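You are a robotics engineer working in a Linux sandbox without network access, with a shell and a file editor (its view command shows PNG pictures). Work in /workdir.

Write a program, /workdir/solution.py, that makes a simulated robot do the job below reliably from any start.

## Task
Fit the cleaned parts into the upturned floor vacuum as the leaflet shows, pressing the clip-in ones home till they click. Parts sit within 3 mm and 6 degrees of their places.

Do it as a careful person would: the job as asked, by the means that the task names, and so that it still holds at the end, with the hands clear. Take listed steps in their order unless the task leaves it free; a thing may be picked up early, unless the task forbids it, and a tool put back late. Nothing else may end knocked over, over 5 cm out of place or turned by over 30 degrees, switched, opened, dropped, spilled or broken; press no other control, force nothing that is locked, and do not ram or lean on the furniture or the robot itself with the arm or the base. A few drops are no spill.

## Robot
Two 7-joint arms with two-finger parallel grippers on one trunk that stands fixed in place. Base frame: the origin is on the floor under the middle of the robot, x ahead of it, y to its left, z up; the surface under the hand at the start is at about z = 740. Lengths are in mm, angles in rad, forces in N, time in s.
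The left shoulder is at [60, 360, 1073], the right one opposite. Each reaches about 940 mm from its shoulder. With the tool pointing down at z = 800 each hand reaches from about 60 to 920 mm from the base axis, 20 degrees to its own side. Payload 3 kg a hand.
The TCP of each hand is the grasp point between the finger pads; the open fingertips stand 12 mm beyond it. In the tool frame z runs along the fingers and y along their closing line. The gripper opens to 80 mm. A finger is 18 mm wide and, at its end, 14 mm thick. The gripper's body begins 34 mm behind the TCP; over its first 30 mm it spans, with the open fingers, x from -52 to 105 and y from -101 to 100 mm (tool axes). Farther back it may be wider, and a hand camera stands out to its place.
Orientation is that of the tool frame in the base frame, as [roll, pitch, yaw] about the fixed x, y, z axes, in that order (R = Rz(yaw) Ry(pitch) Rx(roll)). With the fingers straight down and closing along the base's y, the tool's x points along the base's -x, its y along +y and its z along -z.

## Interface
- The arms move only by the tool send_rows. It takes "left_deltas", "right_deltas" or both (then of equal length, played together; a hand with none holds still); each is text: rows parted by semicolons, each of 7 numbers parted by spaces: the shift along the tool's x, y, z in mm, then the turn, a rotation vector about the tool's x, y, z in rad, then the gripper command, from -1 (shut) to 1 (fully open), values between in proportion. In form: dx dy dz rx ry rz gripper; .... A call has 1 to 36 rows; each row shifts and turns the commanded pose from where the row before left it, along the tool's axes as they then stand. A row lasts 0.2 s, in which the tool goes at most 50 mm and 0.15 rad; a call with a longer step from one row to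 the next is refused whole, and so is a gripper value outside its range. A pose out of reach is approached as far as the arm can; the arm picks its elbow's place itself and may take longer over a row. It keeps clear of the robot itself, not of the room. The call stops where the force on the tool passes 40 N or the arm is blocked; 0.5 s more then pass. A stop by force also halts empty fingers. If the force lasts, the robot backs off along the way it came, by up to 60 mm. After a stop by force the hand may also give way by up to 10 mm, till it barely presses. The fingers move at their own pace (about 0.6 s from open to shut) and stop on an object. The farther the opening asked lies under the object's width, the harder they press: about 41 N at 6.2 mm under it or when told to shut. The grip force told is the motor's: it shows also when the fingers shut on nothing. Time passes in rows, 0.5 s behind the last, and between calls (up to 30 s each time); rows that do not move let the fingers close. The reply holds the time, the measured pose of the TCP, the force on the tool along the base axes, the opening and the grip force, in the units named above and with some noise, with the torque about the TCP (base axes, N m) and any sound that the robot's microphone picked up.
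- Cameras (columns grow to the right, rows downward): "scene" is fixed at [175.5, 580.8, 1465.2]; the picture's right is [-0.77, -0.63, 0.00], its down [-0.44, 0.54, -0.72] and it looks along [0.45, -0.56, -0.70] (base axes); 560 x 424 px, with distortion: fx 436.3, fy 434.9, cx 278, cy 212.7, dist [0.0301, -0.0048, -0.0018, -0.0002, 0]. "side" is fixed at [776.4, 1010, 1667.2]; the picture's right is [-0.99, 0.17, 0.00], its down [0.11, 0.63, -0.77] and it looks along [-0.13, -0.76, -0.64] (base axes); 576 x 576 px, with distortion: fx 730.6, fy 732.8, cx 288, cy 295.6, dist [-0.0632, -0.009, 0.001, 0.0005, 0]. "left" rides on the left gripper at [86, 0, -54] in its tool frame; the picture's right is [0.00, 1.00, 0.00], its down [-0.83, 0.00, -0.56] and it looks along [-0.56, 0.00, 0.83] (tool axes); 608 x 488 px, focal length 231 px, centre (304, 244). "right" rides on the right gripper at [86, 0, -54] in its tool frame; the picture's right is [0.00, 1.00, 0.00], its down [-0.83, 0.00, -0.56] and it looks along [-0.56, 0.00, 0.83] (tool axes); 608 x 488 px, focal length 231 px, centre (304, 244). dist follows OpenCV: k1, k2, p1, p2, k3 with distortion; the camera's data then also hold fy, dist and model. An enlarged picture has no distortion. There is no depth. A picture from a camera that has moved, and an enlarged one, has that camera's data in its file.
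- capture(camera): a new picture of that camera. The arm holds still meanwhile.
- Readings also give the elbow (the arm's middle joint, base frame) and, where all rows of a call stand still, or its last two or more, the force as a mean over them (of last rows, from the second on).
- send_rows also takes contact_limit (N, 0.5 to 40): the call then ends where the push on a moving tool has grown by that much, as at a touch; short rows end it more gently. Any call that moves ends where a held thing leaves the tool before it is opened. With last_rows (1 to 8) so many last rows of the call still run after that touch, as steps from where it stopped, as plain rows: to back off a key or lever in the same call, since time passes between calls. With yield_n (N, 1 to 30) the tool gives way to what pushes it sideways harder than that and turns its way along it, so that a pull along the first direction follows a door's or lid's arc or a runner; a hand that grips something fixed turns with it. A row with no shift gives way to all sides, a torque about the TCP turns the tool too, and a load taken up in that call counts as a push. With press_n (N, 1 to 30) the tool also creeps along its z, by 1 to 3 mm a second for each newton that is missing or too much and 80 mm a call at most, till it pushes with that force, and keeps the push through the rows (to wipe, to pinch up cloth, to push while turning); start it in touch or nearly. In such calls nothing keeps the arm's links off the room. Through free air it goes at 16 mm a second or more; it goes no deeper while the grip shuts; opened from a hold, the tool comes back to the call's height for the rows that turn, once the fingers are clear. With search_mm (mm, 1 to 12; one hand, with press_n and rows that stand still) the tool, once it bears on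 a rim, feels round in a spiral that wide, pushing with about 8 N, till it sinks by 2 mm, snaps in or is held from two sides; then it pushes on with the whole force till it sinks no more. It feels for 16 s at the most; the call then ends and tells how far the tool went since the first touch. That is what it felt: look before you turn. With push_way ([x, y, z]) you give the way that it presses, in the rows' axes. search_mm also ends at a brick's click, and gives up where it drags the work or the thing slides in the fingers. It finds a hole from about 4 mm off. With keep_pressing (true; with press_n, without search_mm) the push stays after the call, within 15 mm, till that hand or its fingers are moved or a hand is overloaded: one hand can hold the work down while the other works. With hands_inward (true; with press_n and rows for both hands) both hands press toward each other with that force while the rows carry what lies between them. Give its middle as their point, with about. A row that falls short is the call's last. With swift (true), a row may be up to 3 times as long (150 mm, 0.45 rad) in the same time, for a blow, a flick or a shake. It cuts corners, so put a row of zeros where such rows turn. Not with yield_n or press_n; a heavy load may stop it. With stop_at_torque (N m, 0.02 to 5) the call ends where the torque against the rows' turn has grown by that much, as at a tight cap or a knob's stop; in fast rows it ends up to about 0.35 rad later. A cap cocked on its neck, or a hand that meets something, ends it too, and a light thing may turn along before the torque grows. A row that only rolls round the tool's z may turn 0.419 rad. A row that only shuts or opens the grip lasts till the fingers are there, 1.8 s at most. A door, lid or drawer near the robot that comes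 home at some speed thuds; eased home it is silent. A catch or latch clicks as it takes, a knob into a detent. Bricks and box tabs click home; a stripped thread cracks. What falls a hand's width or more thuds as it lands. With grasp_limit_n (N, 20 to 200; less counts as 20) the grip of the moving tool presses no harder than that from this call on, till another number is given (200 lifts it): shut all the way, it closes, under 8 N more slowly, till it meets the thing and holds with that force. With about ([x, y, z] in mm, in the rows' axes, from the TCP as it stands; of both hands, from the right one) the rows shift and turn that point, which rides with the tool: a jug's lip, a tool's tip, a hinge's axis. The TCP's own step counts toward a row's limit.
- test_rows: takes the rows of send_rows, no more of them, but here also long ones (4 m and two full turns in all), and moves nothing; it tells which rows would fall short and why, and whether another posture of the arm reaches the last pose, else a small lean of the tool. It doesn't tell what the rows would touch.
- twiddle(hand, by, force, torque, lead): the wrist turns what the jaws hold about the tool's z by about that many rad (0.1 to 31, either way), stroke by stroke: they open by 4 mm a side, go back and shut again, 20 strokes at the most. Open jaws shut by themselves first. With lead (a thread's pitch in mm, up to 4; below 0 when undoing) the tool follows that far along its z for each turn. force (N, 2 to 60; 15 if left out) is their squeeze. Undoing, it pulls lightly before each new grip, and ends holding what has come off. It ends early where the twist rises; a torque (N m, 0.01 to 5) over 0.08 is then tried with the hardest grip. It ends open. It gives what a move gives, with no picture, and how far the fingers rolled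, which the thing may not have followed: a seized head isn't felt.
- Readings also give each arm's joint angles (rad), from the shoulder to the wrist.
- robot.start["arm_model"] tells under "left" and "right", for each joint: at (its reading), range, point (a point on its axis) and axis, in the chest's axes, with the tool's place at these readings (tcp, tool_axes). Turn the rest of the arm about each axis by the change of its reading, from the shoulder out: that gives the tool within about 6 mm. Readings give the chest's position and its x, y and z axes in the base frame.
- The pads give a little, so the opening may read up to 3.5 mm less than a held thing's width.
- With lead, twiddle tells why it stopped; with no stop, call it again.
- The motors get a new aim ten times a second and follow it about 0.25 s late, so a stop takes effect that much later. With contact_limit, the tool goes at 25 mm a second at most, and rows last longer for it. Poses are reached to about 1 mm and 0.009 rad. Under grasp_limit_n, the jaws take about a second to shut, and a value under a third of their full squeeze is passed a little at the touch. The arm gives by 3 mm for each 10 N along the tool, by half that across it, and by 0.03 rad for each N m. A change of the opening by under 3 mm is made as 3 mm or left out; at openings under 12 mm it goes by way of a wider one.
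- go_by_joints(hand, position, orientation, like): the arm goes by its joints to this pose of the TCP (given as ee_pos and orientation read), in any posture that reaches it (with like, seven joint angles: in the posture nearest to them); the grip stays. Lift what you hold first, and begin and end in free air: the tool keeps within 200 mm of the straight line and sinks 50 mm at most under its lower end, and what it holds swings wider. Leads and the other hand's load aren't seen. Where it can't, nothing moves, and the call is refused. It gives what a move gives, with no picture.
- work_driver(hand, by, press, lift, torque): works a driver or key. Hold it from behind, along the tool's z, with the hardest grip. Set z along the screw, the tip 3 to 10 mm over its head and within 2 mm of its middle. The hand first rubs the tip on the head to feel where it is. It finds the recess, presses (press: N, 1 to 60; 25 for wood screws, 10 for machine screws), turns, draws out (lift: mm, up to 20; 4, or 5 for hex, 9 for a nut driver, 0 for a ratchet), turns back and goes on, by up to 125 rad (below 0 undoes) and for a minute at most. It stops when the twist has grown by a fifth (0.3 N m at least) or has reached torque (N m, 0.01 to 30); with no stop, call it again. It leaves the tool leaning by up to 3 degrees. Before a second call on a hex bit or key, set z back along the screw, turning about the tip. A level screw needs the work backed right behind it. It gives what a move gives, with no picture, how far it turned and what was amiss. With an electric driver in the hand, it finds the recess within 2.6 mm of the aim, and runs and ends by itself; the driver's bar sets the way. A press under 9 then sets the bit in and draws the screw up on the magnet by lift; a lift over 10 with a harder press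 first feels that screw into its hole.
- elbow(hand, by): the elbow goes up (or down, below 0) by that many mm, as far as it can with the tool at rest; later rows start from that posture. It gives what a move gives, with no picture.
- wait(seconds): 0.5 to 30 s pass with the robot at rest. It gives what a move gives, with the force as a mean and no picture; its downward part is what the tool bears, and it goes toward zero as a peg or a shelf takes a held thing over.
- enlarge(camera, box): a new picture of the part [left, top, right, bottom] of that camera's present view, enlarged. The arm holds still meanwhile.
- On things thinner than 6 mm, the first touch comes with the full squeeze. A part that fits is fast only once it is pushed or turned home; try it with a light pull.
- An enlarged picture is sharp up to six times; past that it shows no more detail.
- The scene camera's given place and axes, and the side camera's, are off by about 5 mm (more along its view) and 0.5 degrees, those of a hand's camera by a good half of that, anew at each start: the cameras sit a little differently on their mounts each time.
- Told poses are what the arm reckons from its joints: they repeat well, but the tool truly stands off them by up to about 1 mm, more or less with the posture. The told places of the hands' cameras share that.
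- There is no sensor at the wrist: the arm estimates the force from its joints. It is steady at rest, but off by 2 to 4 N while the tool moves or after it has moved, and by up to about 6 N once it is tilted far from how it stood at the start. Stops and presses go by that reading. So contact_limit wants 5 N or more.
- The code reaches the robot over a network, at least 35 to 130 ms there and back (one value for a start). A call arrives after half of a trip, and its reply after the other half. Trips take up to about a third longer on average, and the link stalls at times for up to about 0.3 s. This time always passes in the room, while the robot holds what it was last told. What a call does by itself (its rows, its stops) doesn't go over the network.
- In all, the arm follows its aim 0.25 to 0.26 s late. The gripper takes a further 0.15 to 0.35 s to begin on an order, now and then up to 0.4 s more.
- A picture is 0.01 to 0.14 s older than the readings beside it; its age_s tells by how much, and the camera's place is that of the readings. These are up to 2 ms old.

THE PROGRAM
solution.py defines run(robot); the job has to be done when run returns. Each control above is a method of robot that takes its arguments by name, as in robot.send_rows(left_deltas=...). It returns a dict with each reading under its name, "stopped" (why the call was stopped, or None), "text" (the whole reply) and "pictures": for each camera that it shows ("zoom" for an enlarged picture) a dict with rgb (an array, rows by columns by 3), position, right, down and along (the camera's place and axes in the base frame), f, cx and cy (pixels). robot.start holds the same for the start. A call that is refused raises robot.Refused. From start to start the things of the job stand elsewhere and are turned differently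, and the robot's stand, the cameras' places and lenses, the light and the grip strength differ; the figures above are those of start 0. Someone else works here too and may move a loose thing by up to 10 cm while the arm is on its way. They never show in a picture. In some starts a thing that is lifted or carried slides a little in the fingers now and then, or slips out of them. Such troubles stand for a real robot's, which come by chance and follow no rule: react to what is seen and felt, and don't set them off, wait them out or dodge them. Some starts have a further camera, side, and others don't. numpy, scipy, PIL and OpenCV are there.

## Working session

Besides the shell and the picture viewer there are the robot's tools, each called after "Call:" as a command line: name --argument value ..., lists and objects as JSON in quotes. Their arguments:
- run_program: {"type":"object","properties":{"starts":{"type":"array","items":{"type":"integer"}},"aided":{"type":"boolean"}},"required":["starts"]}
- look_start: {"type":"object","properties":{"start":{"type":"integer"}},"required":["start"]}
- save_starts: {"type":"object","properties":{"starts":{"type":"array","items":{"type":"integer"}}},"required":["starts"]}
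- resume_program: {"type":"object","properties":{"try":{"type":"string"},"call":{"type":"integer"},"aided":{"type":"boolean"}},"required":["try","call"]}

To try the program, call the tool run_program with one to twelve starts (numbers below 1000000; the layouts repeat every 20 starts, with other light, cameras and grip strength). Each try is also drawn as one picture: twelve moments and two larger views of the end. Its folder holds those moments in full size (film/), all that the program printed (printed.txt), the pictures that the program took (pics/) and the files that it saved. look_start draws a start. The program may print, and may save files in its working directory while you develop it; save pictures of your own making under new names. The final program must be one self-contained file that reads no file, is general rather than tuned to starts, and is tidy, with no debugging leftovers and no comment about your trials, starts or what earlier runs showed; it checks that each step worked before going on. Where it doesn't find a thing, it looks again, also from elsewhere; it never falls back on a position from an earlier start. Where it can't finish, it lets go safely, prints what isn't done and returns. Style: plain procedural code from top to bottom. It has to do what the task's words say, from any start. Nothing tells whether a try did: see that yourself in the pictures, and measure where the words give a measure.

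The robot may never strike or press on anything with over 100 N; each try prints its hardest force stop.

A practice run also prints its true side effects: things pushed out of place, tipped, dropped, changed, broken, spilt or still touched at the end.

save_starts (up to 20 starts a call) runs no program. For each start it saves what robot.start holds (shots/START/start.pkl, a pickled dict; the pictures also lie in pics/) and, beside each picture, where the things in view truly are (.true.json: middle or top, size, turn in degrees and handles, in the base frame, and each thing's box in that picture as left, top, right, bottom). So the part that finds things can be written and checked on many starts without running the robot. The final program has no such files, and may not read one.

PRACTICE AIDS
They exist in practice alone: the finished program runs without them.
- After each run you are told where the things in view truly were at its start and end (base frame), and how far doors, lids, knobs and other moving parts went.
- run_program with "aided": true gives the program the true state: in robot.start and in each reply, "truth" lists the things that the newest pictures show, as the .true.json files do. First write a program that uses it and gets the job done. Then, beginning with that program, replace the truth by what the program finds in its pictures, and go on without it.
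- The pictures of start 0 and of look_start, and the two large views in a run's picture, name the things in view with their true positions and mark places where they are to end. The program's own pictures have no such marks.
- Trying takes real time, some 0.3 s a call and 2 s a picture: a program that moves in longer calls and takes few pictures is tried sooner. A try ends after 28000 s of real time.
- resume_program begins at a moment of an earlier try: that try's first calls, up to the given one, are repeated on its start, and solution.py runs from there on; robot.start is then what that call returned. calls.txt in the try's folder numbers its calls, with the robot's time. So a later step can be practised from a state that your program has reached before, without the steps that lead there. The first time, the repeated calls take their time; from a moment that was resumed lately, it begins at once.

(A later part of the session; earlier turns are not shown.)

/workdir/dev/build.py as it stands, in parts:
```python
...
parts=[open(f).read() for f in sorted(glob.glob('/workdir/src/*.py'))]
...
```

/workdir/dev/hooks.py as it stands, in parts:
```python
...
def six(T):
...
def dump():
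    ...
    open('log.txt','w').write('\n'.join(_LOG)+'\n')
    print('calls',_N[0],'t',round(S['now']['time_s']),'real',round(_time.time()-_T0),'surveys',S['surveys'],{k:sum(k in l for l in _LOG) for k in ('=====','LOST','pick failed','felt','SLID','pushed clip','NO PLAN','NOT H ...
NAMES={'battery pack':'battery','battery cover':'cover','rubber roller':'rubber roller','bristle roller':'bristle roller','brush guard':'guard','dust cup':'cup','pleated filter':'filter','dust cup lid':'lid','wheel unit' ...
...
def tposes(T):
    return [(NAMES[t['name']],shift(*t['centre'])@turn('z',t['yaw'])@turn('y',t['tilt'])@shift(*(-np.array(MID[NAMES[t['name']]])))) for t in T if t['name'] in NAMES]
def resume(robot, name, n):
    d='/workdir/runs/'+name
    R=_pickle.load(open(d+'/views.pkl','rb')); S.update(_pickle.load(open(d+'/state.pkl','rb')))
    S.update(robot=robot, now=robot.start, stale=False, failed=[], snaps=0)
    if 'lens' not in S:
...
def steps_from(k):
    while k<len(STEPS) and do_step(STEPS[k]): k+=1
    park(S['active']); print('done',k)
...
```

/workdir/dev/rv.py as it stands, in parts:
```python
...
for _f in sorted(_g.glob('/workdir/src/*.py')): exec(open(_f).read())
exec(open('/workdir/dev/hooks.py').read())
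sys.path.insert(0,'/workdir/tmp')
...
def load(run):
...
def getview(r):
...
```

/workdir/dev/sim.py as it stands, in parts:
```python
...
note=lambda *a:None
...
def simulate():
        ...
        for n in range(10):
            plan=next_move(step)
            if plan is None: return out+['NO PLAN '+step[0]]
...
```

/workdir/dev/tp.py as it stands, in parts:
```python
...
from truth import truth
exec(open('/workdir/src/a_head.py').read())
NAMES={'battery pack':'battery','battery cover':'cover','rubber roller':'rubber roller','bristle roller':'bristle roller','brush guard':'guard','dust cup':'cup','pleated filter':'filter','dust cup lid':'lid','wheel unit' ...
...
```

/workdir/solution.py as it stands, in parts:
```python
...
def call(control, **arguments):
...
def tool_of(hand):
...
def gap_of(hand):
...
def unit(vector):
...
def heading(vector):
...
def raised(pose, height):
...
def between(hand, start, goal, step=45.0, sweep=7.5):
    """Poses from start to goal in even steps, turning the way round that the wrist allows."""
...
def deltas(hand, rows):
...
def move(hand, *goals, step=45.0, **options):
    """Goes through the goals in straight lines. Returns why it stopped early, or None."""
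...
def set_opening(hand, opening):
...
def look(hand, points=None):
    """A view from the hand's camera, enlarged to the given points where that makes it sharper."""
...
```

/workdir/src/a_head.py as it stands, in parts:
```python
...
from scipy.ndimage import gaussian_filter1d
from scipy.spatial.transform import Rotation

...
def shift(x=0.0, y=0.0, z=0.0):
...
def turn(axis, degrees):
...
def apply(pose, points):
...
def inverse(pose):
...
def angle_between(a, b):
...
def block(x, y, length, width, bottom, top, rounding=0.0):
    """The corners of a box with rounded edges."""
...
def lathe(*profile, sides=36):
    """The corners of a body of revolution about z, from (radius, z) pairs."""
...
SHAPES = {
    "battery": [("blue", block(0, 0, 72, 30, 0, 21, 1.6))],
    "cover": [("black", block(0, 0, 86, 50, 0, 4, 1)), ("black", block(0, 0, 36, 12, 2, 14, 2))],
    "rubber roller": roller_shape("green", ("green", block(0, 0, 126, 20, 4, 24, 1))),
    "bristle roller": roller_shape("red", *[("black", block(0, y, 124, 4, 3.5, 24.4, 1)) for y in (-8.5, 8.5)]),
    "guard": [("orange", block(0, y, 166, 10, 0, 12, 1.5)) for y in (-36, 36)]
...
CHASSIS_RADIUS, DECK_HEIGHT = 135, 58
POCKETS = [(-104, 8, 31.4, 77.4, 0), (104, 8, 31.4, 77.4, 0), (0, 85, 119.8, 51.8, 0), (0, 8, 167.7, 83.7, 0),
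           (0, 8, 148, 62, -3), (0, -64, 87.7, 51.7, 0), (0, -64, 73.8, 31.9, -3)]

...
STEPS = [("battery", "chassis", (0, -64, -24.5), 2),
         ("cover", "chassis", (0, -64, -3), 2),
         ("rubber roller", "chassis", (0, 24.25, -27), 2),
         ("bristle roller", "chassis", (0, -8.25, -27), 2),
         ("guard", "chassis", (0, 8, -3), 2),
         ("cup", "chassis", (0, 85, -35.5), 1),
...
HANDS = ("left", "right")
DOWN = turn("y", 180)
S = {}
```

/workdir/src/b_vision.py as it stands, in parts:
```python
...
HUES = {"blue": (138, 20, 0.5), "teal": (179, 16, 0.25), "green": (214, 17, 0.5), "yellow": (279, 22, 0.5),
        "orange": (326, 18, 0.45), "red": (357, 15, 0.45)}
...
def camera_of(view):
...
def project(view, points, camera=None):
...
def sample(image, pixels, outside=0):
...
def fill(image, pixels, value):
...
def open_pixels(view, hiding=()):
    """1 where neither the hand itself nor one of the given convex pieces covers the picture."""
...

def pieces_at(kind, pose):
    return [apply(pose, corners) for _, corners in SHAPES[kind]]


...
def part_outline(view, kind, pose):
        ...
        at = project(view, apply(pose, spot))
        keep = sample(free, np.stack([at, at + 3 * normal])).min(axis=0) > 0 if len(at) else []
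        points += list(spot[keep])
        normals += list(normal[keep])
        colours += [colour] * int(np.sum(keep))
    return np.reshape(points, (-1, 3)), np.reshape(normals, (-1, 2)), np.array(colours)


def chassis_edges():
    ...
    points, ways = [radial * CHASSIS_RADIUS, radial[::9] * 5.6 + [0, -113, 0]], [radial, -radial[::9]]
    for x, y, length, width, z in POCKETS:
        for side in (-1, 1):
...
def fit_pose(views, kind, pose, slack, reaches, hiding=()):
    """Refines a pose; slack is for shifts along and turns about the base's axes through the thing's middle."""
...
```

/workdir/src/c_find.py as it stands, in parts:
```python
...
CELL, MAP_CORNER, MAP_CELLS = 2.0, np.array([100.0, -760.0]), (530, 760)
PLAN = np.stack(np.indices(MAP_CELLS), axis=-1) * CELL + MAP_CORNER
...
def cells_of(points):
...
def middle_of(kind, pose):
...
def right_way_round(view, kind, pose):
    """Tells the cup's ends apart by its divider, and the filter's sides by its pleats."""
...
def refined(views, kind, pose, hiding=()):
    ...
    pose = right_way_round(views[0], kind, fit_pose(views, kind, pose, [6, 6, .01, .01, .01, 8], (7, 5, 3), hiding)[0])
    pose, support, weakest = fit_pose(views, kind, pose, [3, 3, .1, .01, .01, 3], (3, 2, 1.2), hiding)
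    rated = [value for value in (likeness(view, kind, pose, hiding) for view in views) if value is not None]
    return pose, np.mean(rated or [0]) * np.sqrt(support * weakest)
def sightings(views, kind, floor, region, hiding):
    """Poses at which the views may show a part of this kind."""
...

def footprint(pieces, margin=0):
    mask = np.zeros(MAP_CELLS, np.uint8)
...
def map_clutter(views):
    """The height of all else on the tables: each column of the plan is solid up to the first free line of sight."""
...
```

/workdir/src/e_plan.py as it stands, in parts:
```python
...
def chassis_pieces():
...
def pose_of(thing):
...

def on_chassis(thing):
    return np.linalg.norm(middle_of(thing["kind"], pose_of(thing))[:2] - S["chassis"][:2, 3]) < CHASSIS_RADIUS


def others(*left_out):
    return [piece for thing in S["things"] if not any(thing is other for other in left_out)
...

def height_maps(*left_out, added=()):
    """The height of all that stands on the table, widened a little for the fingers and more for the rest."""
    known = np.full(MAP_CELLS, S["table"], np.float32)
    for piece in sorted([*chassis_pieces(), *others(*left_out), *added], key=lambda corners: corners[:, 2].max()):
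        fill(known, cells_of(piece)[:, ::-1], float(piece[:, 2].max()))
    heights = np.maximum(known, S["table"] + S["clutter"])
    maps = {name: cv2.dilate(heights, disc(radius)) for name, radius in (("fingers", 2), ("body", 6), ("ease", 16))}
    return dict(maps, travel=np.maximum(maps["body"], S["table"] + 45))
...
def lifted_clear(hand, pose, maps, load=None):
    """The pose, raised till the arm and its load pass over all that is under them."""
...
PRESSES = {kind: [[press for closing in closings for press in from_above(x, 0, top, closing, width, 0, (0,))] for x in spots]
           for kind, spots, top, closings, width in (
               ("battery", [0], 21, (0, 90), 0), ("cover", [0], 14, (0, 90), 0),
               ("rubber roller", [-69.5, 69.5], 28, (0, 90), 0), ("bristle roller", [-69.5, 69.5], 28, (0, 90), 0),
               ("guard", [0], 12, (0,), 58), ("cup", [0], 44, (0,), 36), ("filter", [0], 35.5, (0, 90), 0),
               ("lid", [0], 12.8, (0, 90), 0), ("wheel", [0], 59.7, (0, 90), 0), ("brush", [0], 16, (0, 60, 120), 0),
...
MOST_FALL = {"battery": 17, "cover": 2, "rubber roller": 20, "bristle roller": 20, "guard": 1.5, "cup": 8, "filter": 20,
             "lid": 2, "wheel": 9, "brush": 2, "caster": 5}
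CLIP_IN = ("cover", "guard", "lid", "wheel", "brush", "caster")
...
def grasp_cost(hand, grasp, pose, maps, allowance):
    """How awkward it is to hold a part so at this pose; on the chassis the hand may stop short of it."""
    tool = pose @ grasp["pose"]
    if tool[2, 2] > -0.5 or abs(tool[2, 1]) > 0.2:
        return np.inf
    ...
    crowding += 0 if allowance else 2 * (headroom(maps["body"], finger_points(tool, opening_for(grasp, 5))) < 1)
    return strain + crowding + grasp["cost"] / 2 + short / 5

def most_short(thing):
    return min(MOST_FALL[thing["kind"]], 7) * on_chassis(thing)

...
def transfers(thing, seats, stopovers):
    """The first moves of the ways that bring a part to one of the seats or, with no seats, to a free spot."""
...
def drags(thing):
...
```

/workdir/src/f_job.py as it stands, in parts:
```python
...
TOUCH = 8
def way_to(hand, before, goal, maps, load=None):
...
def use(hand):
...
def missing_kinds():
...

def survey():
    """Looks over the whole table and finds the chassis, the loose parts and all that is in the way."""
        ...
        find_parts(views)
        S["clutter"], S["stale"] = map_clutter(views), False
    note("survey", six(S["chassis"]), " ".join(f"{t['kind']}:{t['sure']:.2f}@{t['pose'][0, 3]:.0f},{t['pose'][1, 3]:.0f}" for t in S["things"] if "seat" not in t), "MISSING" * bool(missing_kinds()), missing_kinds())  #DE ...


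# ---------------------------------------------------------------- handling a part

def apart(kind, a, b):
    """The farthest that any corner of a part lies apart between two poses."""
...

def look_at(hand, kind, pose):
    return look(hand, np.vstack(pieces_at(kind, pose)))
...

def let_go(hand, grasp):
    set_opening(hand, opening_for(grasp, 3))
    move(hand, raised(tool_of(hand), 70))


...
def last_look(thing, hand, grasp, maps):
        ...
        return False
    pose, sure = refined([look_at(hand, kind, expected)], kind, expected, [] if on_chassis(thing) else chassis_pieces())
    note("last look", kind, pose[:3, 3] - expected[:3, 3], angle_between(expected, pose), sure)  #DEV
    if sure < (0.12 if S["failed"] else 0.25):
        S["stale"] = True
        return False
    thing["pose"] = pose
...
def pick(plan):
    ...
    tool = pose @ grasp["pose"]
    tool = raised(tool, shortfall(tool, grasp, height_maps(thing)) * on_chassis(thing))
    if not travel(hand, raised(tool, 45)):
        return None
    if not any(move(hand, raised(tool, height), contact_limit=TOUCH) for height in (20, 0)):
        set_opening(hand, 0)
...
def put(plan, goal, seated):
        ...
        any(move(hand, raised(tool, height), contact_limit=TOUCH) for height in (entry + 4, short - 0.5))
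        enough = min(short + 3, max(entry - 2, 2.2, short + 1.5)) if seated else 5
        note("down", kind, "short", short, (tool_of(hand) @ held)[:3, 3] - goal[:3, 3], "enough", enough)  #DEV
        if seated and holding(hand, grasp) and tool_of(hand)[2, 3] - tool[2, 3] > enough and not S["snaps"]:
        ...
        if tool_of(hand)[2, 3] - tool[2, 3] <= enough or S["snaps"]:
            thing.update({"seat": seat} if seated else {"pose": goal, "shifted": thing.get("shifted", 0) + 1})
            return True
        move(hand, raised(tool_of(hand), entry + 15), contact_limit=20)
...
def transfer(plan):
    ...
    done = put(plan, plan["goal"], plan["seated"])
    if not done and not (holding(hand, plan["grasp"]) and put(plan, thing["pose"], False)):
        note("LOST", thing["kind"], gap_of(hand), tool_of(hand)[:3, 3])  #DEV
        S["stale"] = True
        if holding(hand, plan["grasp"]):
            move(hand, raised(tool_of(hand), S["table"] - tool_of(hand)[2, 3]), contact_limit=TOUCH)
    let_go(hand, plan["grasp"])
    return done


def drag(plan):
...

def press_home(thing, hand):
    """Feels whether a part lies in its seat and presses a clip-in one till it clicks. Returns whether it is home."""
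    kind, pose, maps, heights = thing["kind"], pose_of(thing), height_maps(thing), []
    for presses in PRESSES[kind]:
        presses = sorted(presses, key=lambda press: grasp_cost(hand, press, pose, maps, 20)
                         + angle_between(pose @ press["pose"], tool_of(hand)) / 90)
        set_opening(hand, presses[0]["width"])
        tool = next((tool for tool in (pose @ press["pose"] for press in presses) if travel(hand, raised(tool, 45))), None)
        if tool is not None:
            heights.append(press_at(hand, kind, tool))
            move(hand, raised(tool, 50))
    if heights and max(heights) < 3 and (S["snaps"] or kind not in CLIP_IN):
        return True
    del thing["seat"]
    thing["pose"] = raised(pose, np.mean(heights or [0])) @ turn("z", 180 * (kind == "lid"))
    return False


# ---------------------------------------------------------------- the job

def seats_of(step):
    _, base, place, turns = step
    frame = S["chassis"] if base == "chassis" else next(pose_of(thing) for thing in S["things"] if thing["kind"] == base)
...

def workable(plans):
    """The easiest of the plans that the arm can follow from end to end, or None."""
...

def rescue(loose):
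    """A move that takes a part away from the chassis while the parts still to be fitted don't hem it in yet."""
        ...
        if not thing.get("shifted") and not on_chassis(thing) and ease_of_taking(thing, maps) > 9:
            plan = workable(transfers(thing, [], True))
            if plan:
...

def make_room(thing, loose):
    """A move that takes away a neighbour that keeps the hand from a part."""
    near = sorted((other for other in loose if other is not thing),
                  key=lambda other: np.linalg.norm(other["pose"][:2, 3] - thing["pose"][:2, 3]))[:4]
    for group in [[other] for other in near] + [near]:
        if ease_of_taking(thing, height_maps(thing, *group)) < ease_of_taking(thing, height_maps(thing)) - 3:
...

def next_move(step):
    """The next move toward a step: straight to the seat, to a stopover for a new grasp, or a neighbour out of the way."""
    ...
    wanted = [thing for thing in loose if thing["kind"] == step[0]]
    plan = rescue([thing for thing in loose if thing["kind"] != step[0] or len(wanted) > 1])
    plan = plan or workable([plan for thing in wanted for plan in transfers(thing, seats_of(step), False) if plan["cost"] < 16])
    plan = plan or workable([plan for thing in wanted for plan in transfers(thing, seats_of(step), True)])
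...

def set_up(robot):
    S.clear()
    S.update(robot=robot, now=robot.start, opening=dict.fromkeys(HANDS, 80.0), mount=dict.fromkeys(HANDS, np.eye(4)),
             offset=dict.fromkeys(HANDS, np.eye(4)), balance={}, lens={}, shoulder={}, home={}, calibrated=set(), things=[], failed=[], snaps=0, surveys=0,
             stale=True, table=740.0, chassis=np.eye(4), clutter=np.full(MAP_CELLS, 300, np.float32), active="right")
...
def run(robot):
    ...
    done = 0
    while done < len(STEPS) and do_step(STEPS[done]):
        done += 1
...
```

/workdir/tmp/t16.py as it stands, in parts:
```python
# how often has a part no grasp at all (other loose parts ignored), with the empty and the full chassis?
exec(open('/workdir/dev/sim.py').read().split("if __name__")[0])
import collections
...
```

```bash
cd /workdir && python3 - <<'EOF'
def sub(path, a, b):
    t=open(path).read(); assert t.count(a)==1,(path,a,t.count(a)); open(path,'w').write(t.replace(a,b))
a='src/a_head.py'; b='src/b_vision.py'; c='src/c_find.py'; e='src/e_plan.py'; f='src/f_job.py'
sub(a,'from scipy.spatial.transform','from scipy.spatial import ConvexHull\nfrom scipy.spatial.transform')
sub(a,'''POCKETS = [(-104, 8, 31.4, 77.4, 0), (104, 8, 31.4, 77.4, 0), (0, 85, 119.8, 51.8, 0), (0, 8, 167.7, 83.7, 0),
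           (0, 8, 148, 62, -3), (0, -64, 87.7, 51.7, 0), (0, -64, 73.8, 31.9, -3)]''',
'''# The hollows in the deck: middle, length, width, and the heights of rim and floor.
POCKETS = [(-104, 8, 31.4, 77.4, 0, -34), (104, 8, 31.4, 77.4, 0, -34), (0, 85, 119.8, 51.8, 0, -35.5),
           (0, 8, 167.7, 83.7, 0, -3), (0, 8, 148, 62, -3, -27), (0, -64, 87.7, 51.7, 0, -3), (0, -64, 73.8, 31.9, -3, -24.5)]''')
sub(a,'(0, 24.25, -27)','(0, 24.6, -27)'); sub(a,'(0, -8.25, -27)','(0, -8.6, -27)')
sub(b,'for x, y, length, width, z in POCKETS:','for x, y, length, width, z, _ in POCKETS:')
sub(b,'''def pieces_at(kind, pose):''','''def under_deck(view, points):
    """Whether the chassis' deck hides each point from the camera."""
    eye, points = (apply(inverse(S["chassis"]), p) for p in (camera_of(view)[:3, 3], points))
    x, y, _ = np.moveaxis(eye + (points - eye) * (eye[2] + 2) / np.maximum(eye[2] - points[..., 2:], 1), -1, 0)
    hidden = (points[..., 2] < -3) & (np.hypot(x, y) < CHASSIS_RADIUS)
    for middle_x, middle_y, length, width, _, floor in POCKETS:
        hidden &= (abs(x - middle_x) > length / 2) | (abs(y - middle_y) > width / 2) | (floor > -10)
    return hidden


def pieces_at(kind, pose):''')
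sub(b,'''        keep = sample(free, np.stack([at, at + 3 * normal])).min(axis=0) > 0 if len(at) else []
        points += list(spot[keep])
        normals += list(normal[keep])
        colours += [colour] * int(np.sum(keep))
''','''        if len(at):
            keep = (sample(free, np.stack([at, at + 3 * normal])).min(axis=0) > 0) & ~under_deck(view, apply(pose, spot))
            points += list(spot[keep])
            normals += list(normal[keep])
            colours += [colour] * int(np.sum(keep))
''')
sub(c,'''    pose, support, weakest = fit_pose(views, kind, pose, [3, 3, .1, .01, .01, 3], (3, 2, 1.2), hiding)
    rated =''','''    return judged(views, kind, pose, [3, 3, .1, .01, .01, 3], hiding)


def judged(views, kind, pose, slack, hiding=()):
    pose, support, weakest = fit_pose(views, kind, pose, slack, (3, 2, 1.2), hiding)
    rated =''')
sub(c,'''def footprint(''','''VOXEL, VOXELS = 3.0, np.array([110, 110, 50])


def colour_solid(views, colour, corner, ground):
    """In a grid above the known things: how well all views agree on a colour there that no known thing explains."""
    grid = corner + VOXEL * np.stack(np.indices(VOXELS), axis=-1).reshape(-1, VOXELS[2], 3)
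    known = [apply(pose_of(thing), corners) for thing in S["things"] for name, corners in SHAPES[thing["kind"]] if name == colour]
    logs = []
    for view in views:
        shown = sample(np.where(open_pixels(view, known), view["colours"][colour], np.float32(0.35)), project(view, grid), 0.35)
        logs.append(np.log(0.05 + 0.95 * np.where(under_deck(view, grid), 0.7, shown)))
    solid = np.exp(np.mean(logs, axis=0)) * (grid[..., 2] > sample(ground, cells_of(grid)[..., ::-1]) - 3)
    return np.pad(solid.reshape(VOXELS)[1:-1, 1:-1, 1:-1], 1)


def same_way_up(kind, pose):
    """Of the poses that look alike, the one that the grasps are made for."""
    if kind in ("wheel", "caster"):
        return min((pose @ turn("z", yaw) for yaw in range(0, 360, 180 if kind == "wheel" else 3)), key=lambda pose: pose[2, 0])
    rolls = range(0, 360, 90) if "roller" in kind else [0]
    return max((pose @ shift(z=14) @ turn("x", roll) @ shift(z=-14) for roll in rolls), key=lambda pose: pose[2, 2])


def tumbled_guesses(views, kind, near, ground):
    """The poses near a point, turned any way, at which a part fills the solids of its colours and nothing more."""
    random, middle = np.random.default_rng(0), middle_of(kind, np.eye(4))
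    corner = np.r_[near[:2] - VOXEL * VOXELS[:2] / 2, S["table"] - 6]
    corners = np.vstack(pieces_at(kind, np.eye(4)))
    cloud = random.uniform(corners.min(axis=0) - 10, corners.max(axis=0) + 10, (20000, 3))
    depths = np.array([np.max(cloud @ faces[:, :3].T + faces[:, 3], axis=1)
                       for faces in (ConvexHull(piece).equations for _, piece in SHAPES[kind])])
    names, probes = np.array([colour for colour, _ in SHAPES[kind]]), []
    for colour in sorted(set(names) - {"steel"}):
        depth, solid = depths[names == colour].min(axis=0), colour_solid(views, colour, corner, ground)
        weight = 1.0 if colour in HUES else 0.2 if colour == "white" else 0.4
        probes += [(solid, cloud[depth < 0.5][:50] - middle, weight),
                   (solid, cloud[(depth < 10) & (depths.min(axis=0) > 4)][:60] - middle, -0.8 * weight)]

    def score(turns, places):
        total = 0.01 * turns[:, 2, 2]
        for solid, points, weight in probes:
            cells = np.round((points @ turns.transpose(0, 2, 1) + places[:, None] - corner) / VOXEL).astype(int)
            total = total + weight * solid[tuple(np.moveaxis(np.clip(cells, 0, VOXELS - 1), -1, 0))].mean(axis=1)
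        return total

    odds = max(probes, key=lambda probe: probe[2])[0].ravel() ** 4 + 1e-12
    places = corner + VOXEL * np.c_[np.unravel_index(random.choice(len(odds), 20000, p=odds / odds.sum()), VOXELS)]
    angles = random.uniform(-np.pi, np.pi, (20000, 3)) * np.where(random.random((20000, 1)) < 0.5, [0.1, 0.1, 1], 1)
    turns = Rotation.from_euler("xyz", angles).as_matrix()
    best = np.argsort(-score(turns, places))[:200]
    turns, places = turns[best], places[best]
    for spread in np.geomspace(7, 0.6, 40):
        steps = random.normal(size=(8, 200, 6)) * spread * (np.arange(8) > 0)[:, None, None]
        turns = Rotation.from_rotvec(steps[..., 3:].reshape(-1, 3) / 35).as_matrix().reshape(8, 200, 3, 3) @ turns
        places = places + steps[..., :3]
        best = score(turns.reshape(-1, 3, 3), places.reshape(-1, 3)).reshape(8, 200).argmax(axis=0), np.arange(200)
        turns, places = turns[best], places[best]
    poses = []
    for index in np.argsort(-score(turns, places)):
        pose = shift(*places[index])
        pose[:3, :3] = turns[index]
        pose = same_way_up(kind, pose @ shift(*-middle))
        if len(poses) < 8 and all(apart(kind, pose, other) > 10 for other in poses):
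            poses.append(pose)
    return poses


def apart(kind, a, b):
    """The farthest that any corner of a part lies apart between two poses."""
    return np.linalg.norm(np.vstack(pieces_at(kind, a)) - np.vstack(pieces_at(kind, b)), axis=1).max()


def tumbled_sightings(views, kind, guesses):
    """Poses at which the views may show a part that doesn't rest on the table in its usual way."""
    found = []
    for pose in guesses:
        pose, sure = judged(views, kind, fit_pose(views, kind, pose, [5, 5, 5, 8, 8, 8], (7, 5, 3))[0], [2, 2, 2, 3, 3, 3])
        upright = kind in ("wheel", "caster") or pose[2, 2] > 0
        found.append({"kind": kind, "pose": right_way_round(views[0], kind, same_way_up(kind, pose)),
                      "sure": sure * (0.85 if upright else 0.7), "astray": True})
    return found


def footprint(''')
# planner
sub(e,'''def on_chassis(thing):
    return np.linalg.norm(middle_of(thing["kind"], pose_of(thing))[:2] - S["chassis"][:2, 3]) < CHASSIS_RADIUS


''','')
sub(e,'''def height_maps(*left_out, added=()):
    """The height of all that stands on the table, widened a little for the fingers and more for the rest."""
    known = np.full(MAP_CELLS, S["table"], np.float32)
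    for piece in sorted([*chassis_pieces(), *others(*left_out), *added], key=lambda corners: corners[:, 2].max()):
        fill(known, cells_of(piece)[:, ::-1], float(piece[:, 2].max()))
    heights = np.maximum(known, S["table"] + S["clutter"])
''','''def known_heights(*left_out):
    """The height of the chassis, with its pockets, and of the parts."""
    deck, things = np.full((2, *MAP_CELLS), S["table"], np.float32)
    pockets = [block(x, y, length - 2, width - 2, floor, floor) for x, y, length, width, _, floor in POCKETS]
    pockets = [apply(S["chassis"], piece) for piece in pockets + [block(0, 8, 148, 3, -14, -14)]]
    for image, pieces in ((deck, chassis_pieces() + pockets), (things, sorted(others(*left_out), key=lambda p: p[:, 2].max()))):
        for piece in pieces:
            fill(image, cells_of(piece)[:, ::-1], float(piece[:, 2].max()))
    return np.maximum(deck, things)


def height_maps(*left_out):
    """The height of all that stands on the table, widened a little for the fingers and more for the rest."""
    heights = np.maximum(known_heights(*left_out), S["table"] + S["clutter"])
''')
sub(e,'''    return min(MOST_FALL[thing["kind"]], 7) * on_chassis(thing)''','''    return min(MOST_FALL[thing["kind"]], 6) * ("astray" in thing)''')
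sub(e,'abs(tool[2, 1]) > 0.2:','abs(tool[2, 1]) > 0.65:')
sub(e,'''    return strain + crowding + grasp["cost"] / 2 + short / 5''','''    return strain + crowding + grasp["cost"] / 2 + short / 5 + 15 * abs(tool[2, 1])''')
# job
t=open(f).read()
i=t.index('def rescue('); j=t.index('def make_room('); t=t[:i]+t[j:]
i=t.index('def apart('); j=t.index('def look_at('); t=t[:i]+t[j:]
open(f,'w').write(t)
sub(f,'''    plan = rescue([thing for thing in loose if thing["kind"] != step[0] or len(wanted) > 1])
    plan = plan or workable(''','''    plan = workable(''')
sub(f,'''    near = sorted((other for other in loose if other is not thing),
                  key=lambda other: np.linalg.norm(other["pose"][:2, 3] - thing["pose"][:2, 3]))[:4]
''','''    near = [other for other in loose if other is not thing and np.linalg.norm((other["pose"] - thing["pose"])[:2, 3]) < 150]
''')
sub(f,'''def survey():''','''def find_again(kind):
    """Looks from several sides for a part near where it was last known, however it may lie. Returns whether it is found."""
    near, maps, views = S["last"][kind], height_maps(), []
    target = np.r_[near[:2], S["table"] + 40]
    for hand in sorted(HANDS, key=lambda hand: np.linalg.norm(S["shoulder"][hand] - target) + 80 * (hand != S["active"])):
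        azimuth = heading(target - S["shoulder"][hand])
        for swing, slant in ((0, 4), (-75, 30), (0, 38), (75, 30), (-40, 22), (40, 22)):
            if len(views) < 4:
                use(hand)
                if travel(hand, lifted_clear(hand, viewpoint(hand, target, 280, azimuth + swing, slant), maps), maps):
                    views.append(look(hand, target + lathe((150, 0))))
    if not views:
        return False
    region = footprint([target + lathe((150, 0))]) & (1 - footprint(chassis_pieces(), 4))
    found = sightings(views, kind, S["table"], region, chassis_pieces()) if region.any() else []
    twins = [middle_of(kind, pose_of(thing)) for thing in S["things"] if thing["kind"] == kind]
    if len(views) > 1:
        found += tumbled_sightings(views, kind, tumbled_guesses(views, kind, near, known_heights()) + free_seats(kind)[:4])
    found = [thing for thing in found if all(np.linalg.norm(middle_of(kind, thing["pose"]) - twin) > 15 for twin in twins)]
    best = max(found, key=lambda thing: thing["sure"], default={"sure": 0})
    note("again", kind, len(views), [(round(float(t["sure"]), 2), "astray" in t) for t in sorted(found, key=lambda t: -t["sure"])[:3]], describe(best))  #DEV
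    if best["sure"] > 0.2:
        S["things"].append(best)
    return best["sure"] > 0.2


def lose(thing, point):
    """Forgets the pose of a part that isn't as expected, and looks for it anew."""
    S["things"] = [other for other in S["things"] if other is not thing]
    S["last"][thing["kind"]] = point
    S["stale"] = S["stale"] or not find_again(thing["kind"])


def survey():''')
sub(f,'''        S["clutter"], S["stale"] = map_clutter(views), False
''','''        S["clutter"], S["stale"] = map_clutter(views), False
        if any([find_again(kind) for kind in missing_kinds() if kind in S["last"]]):
            S["clutter"] = map_clutter(views)
''')
sub(f,'''[] if on_chassis(thing) else chassis_pieces())''','''[] if "astray" in thing else chassis_pieces())''')
sub(f,'''    if sure < (0.12 if S["failed"] else 0.25):
        S["stale"] = True
        return False''','''    if sure < (0.12 if S["failed"] else 0.25):
        lose(thing, middle_of(kind, expected))
        return False''')
sub(f,'''height_maps(thing)) * on_chassis(thing))
    if not travel(hand, raised(tool, 45)):
        return None
    if not any(move(hand, raised(tool, height), contact_limit=TOUCH) for height in (20, 0)):''','''height_maps(thing)) * ("astray" in thing))
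    before = shift(*(20 * unit([0, 0, 1] - tool[2, 1] * tool[:3, 1]))) @ tool
    if not travel(hand, raised(before, 25)):
        return None
    if not any(move(hand, goal, contact_limit=TOUCH) for goal in (before, tool)):''')
sub(f,'''    let_go(hand, grasp)
    S["stale"] = True
    return None
''','''    let_go(hand, grasp)
    lose(thing, middle_of(kind, pose))
    return None
''')
sub(f,'''if seated else 5
''','''if seated else 10
''')
sub(f,'''            thing.update({"seat": seat} if seated else {"pose": goal, "shifted": thing.get("shifted", 0) + 1})
''','''            if goal is not thing["pose"]:
                thing.pop("astray", None)
            thing.update({"seat": seat} if seated else {"pose": goal, "shifted": thing.get("shifted", 0) + 1})
''')
sub(f,'''    if not done and not (holding(hand, plan["grasp"]) and put(plan, thing["pose"], False)):
        note("LOST", thing["kind"], gap_of(hand), tool_of(hand)[:3, 3])  #DEV
        S["stale"] = True
        if holding(hand, plan["grasp"]):
            move(hand, raised(tool_of(hand), S["table"] - tool_of(hand)[2, 3]), contact_limit=TOUCH)
    let_go(hand, plan["grasp"])
    return done
''','''    placed = done or holding(hand, plan["grasp"]) and put(plan, thing["pose"], False)
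    if not placed and holding(hand, plan["grasp"]):
        move(hand, raised(tool_of(hand), S["table"] - tool_of(hand)[2, 3]), contact_limit=TOUCH)
    where = middle_of(thing["kind"], tool_of(hand) @ plan["held"])
    let_go(hand, plan["grasp"])
    if not placed:
        note("LOST", thing["kind"], where)  #DEV
        lose(thing, where)
    return done
''')
t=open(f).read()
i=t.index('def press_home('); j=t.index('# ---------------------------------------------------------------- the job')
t=t[:i]+'''def press_home(thing, hand):
    """Feels whether a part lies in its seat and presses a clip-in one till it clicks. Returns whether it is home."""
    kind, pose, maps = thing["kind"], pose_of(thing), height_maps(thing)
    spots, heights = PRESSES[kind], {}
    for index in [*range(len(spots)), *range(len(spots) - 1)]:
        if heights.get(index, np.inf) < 3:
            continue
        presses = sorted(spots[index], key=lambda press: grasp_cost(hand, press, pose, maps, 20)
                         + angle_between(pose @ press["pose"], tool_of(hand)) / 90)
        set_opening(hand, presses[0]["width"])
        tool = next((tool for tool in (pose @ press["pose"] for press in presses) if travel(hand, raised(tool, 45))), None)
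        if tool is not None:
            heights[index] = press_at(hand, kind, tool)
            move(hand, raised(tool, 50))
    if heights and max(heights.values()) < 3 and (S["snaps"] or kind not in CLIP_IN):
        return True
    note("NOT HOME", kind)  #DEV
    lose(thing, middle_of(kind, pose))
    return False


'''+t[j:]
i=t.index('def seats_of('); j=t.index('def workable(')
t=t[:i]+'''def free_seats(kind):
    """The poses in which a part of this kind may end."""
    seated = [thing for thing in S["things"] if "seat" in thing]
    frames = {"chassis": S["chassis"], **{thing["kind"]: pose_of(thing) for thing in seated}}
    seats = [frames[base] @ shift(*place) @ turn("z", 360 * k / turns)
             for name, base, place, turns in STEPS if name == kind and base in frames for k in range(turns)]
    return [seat for seat in seats if all(np.linalg.norm((seat - pose_of(thing))[:3, 3]) > 5 for thing in seated)]


'''+t[j:]
i=t.index('def next_move('); j=t.index('def set_up(')
t=t[:i]+'''def next_move(kind):
    """The next move toward a seat: straight there, to a stopover for a new grasp, or a step that makes room for the hand."""
    loose, seats = [thing for thing in S["things"] if "seat" not in thing], free_seats(kind)
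    wanted = [thing for thing in loose if thing["kind"] == kind]
    wanted = [thing for thing in wanted if "astray" in thing] or wanted
    plan = workable([plan for thing in wanted for plan in transfers(thing, seats, False) if plan["cost"] < 16])
    plan = plan or workable([plan for thing in wanted for plan in transfers(thing, seats, True)])
    for thing in wanted:
        plan = plan or make_room(thing, loose)
    return plan or workable([plan for thing in wanted for plan in drags(thing)])


def lies_in_seat(kind):
    """A part that has ended in a free seat without being known to, now entered as seated; or None."""
    for thing in S["things"]:
        for seat in free_seats(kind) if thing["kind"] == kind and "seat" not in thing else []:
            if apart(kind, thing["pose"], seat) < 5:
                thing["seat"] = inverse(S["chassis"]) @ seat
                return thing
    return None


def fit(kind):
    """Brings one part home, looking round again whenever things aren't as expected. Returns whether it is home."""
    S["failed"], S["snaps"], pressed, idle = [], 0, 0, 0
    for _ in range(16):
        if S["stale"]:
            survey()
        thing = lies_in_seat(kind) if pressed < 2 else None
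        plan = None if thing or S["stale"] else next_move(kind)
        if plan:
            note("=====", plan["thing"]["kind"], plan["hand"], six(plan["grasp"]["pose"] @ DOWN), plan["goal"][:3, 3], plan["seated"], plan["cost"], "DRAG" * ("drag" in plan))  #DEV
            pressed = 0
            if not (drag(plan) if "drag" in plan else transfer(plan)):
                S["failed"].append((plan["hand"], id(plan["grasp"])))
            elif plan["seated"]:
                thing = plan["thing"]
        elif not thing:
            note("NO PLAN", kind)  #DEV
            S["stale"], idle = True, idle + 1
            if idle > 1: return False  #DEV
            if idle > 3:
                break
        if thing:
            pressed += 1
            if press_home(thing, S["active"]):
                return True
    return False


'''+t[j:]
t=t.replace('do_step(STEPS[done])','fit(STEPS[done][0])').replace('failed=[], snaps=0, surveys=0,','failed=[], snaps=0, surveys=0, last={},')
open(f,'w').write(t)
h='dev/hooks.py'
sub(h,'do_step(STEPS[k])','fit(STEPS[k][0])')
sub(h,"S.update(robot=robot, now=robot.start, stale=False, failed=[], snaps=0)","S.update(robot=robot, now=robot.start, stale=False, failed=[], snaps=0); S.setdefault('last',{})")
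sub(h,"def resume(",'''def describe(t):
    if 'pose' not in t: return ''
    k=t['kind']; p=t['pose']; m=middle_of(k,p); s=f"at {m.round().astype(int).tolist()} tilt {np.degrees(np.arccos(np.clip(p[2,2],-1,1))):.0f}"
    for u in S.get('truth') or []:
        if NAMES.get(u['name'])==k and (np.linalg.norm(m-u['centre'])<100 or k not in('wheel','brush')): s+=f" TRUE {[round(x) for x in u['centre']]} tilt {u['tilt']}"
    return s
def resume(''')
sub(h,"'NO PLAN','NOT HOME'","'NO PLAN','NOT HOME','DRAG','again'")
sub('dev/sim.py','plan=next_move(step)','plan=next_move(step[0])')
EOF
cat > dev/drop.py <<'EOF'
# dev only: lets parts fall on the way to their seats, to practise the recovery
_travel=travel; _dropped=set(); _rng=[None]
def travel(hand, goal, maps=None, load=None):
    n=sum('seat' in t for t in S['things']); c=S['chassis'][:2,3]
    if _rng[0] is None: _rng[0]=np.random.default_rng(int(abs(S['robot'].start['left_ee_pos'][1])*10))
    if load is not None and n not in _dropped and np.linalg.norm(apply(goal,load).mean(axis=0)[:2]-c)<135 and np.linalg.norm(tool_of(hand)[:2,3]-c)>140:
        _dropped.add(n)
        if _rng[0].random()<DROP_P:
            way=way_to(hand,[],goal,maps,load)
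            if way:
                poses=[tool_of(hand)]
                for g in way: poses+=between(hand,poses[-1],g)
                ok=[i for i,p in enumerate(poses) if 1<i<len(poses)-1 and np.linalg.norm(apply(p,load).mean(axis=0)[:2]-c)<190] or [len(poses)-2]
                i=int(_rng[0].choice(ok)); rows=[np.r_[m[:3,3],Rotation.from_matrix(m[:3,:3]).as_rotvec()] for m in (inverse(a)@b for a,b in zip(poses,poses[1:]))][:i]
                while rows: call('send_rows',**deltas(hand,rows[:36])); rows=rows[36:]
                note('DROPPING at',tool_of(hand)[:3,3]); set_opening(hand,min(80,gap_of(hand)+12)); call('wait',seconds=0.5); set_opening(hand,0); call('wait',seconds=0.5)
                return False
    return _travel(hand,goal,maps,load)
DROP_P=1.0
EOF
python3 dev/build.py dev/drop.py && python3 -m pyflakes solution.py | head -5; OMP_NUM_THREADS=1 python3 dev/sim.py 18 10
cat > tmp/t17.py <<'EOF'
exec(open('/workdir/dev/rv.py').read())
import time
R=load('017_start70'); views=[getview(r) for r in R if 40<r['call']<=52]; S.update(pickle.load(open('/workdir/runs/017_start70/state.pkl','rb')))
T=dict(tposes(truth(10)))
for kind in ('battery','rubber roller'):
    S['things']=[]; t0=time.time(); g=tumbled_guesses(views,kind,T[kind][:3,3]+20,known_heights()); t1=time.time()
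    print(kind,T[kind][:3,3],[(round(t['sure'],2),describe(t)) for t in tumbled_sightings(views,kind,g)][:4],t1-t0,time.time()-t1)
EOF
python3 tmp/t17.py
```

```text
1685 lines
18 whee>13 whee>26 whee>13 brus~-8 (18s)
10 whee>14 whee>23 whee>13 cast>18 (15s)
battery [661.  -89.  739.7] [(np.float64(0.32), 'at [663, -88, 750] tilt 5'), (np.float64(0.32), 'at [663, -88, 750] tilt 5'), (np.float64(0.2), 'at [662, -88, 748] tilt 88'), (np.float64(0.11), 'at [662, -88, 746] tilt 35')] 0.965320348739624 0.8347482681274414
rubber roller [444. 238. 740.] [(np.float64(0.0), 'at [456, 131, 748] tilt 35'), (np.float64(0.0), 'at [459, 131, 748] tilt 29'), (np.float64(0.0), 'at [449, 127, 750] tilt 9'), (np.float64(-0.0), 'at [428, 120, 745] tilt 16')] 2.1423211097717285 1.1195991039276123
python3.13: No module named pyflakes
```

```bash
cd /workdir && ls && wc -l src/*.py dev/*.py
```

```text
dev
pics
runs
shots
solution.py
src
start0
tmp
   120 src/a_head.py
   250 src/b_vision.py
   334 src/c_find.py
   127 src/d_move.py
   273 src/e_plan.py
   492 src/f_job.py
    48 dev/base.py
    11 dev/build.py
    34 dev/colstat.py
    19 dev/drop.py
    64 dev/fit0.py
    14 dev/fit_ch.py
    64 dev/fit_parts.py
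    69 dev/hooks.py
    12 dev/lg.py
    13 dev/mont.py
    12 dev/rec_survey.py
    21 dev/rect.py
    30 dev/rv.py
    20 dev/s1.py
    20 dev/s2.py
    20 dev/s3.py
    28 dev/s4.py
    49 dev/sim.py
    16 dev/simv.py
    12 dev/tp.py
    10 dev/truth_survey.py
    15 dev/x1.py
  2197 total
```

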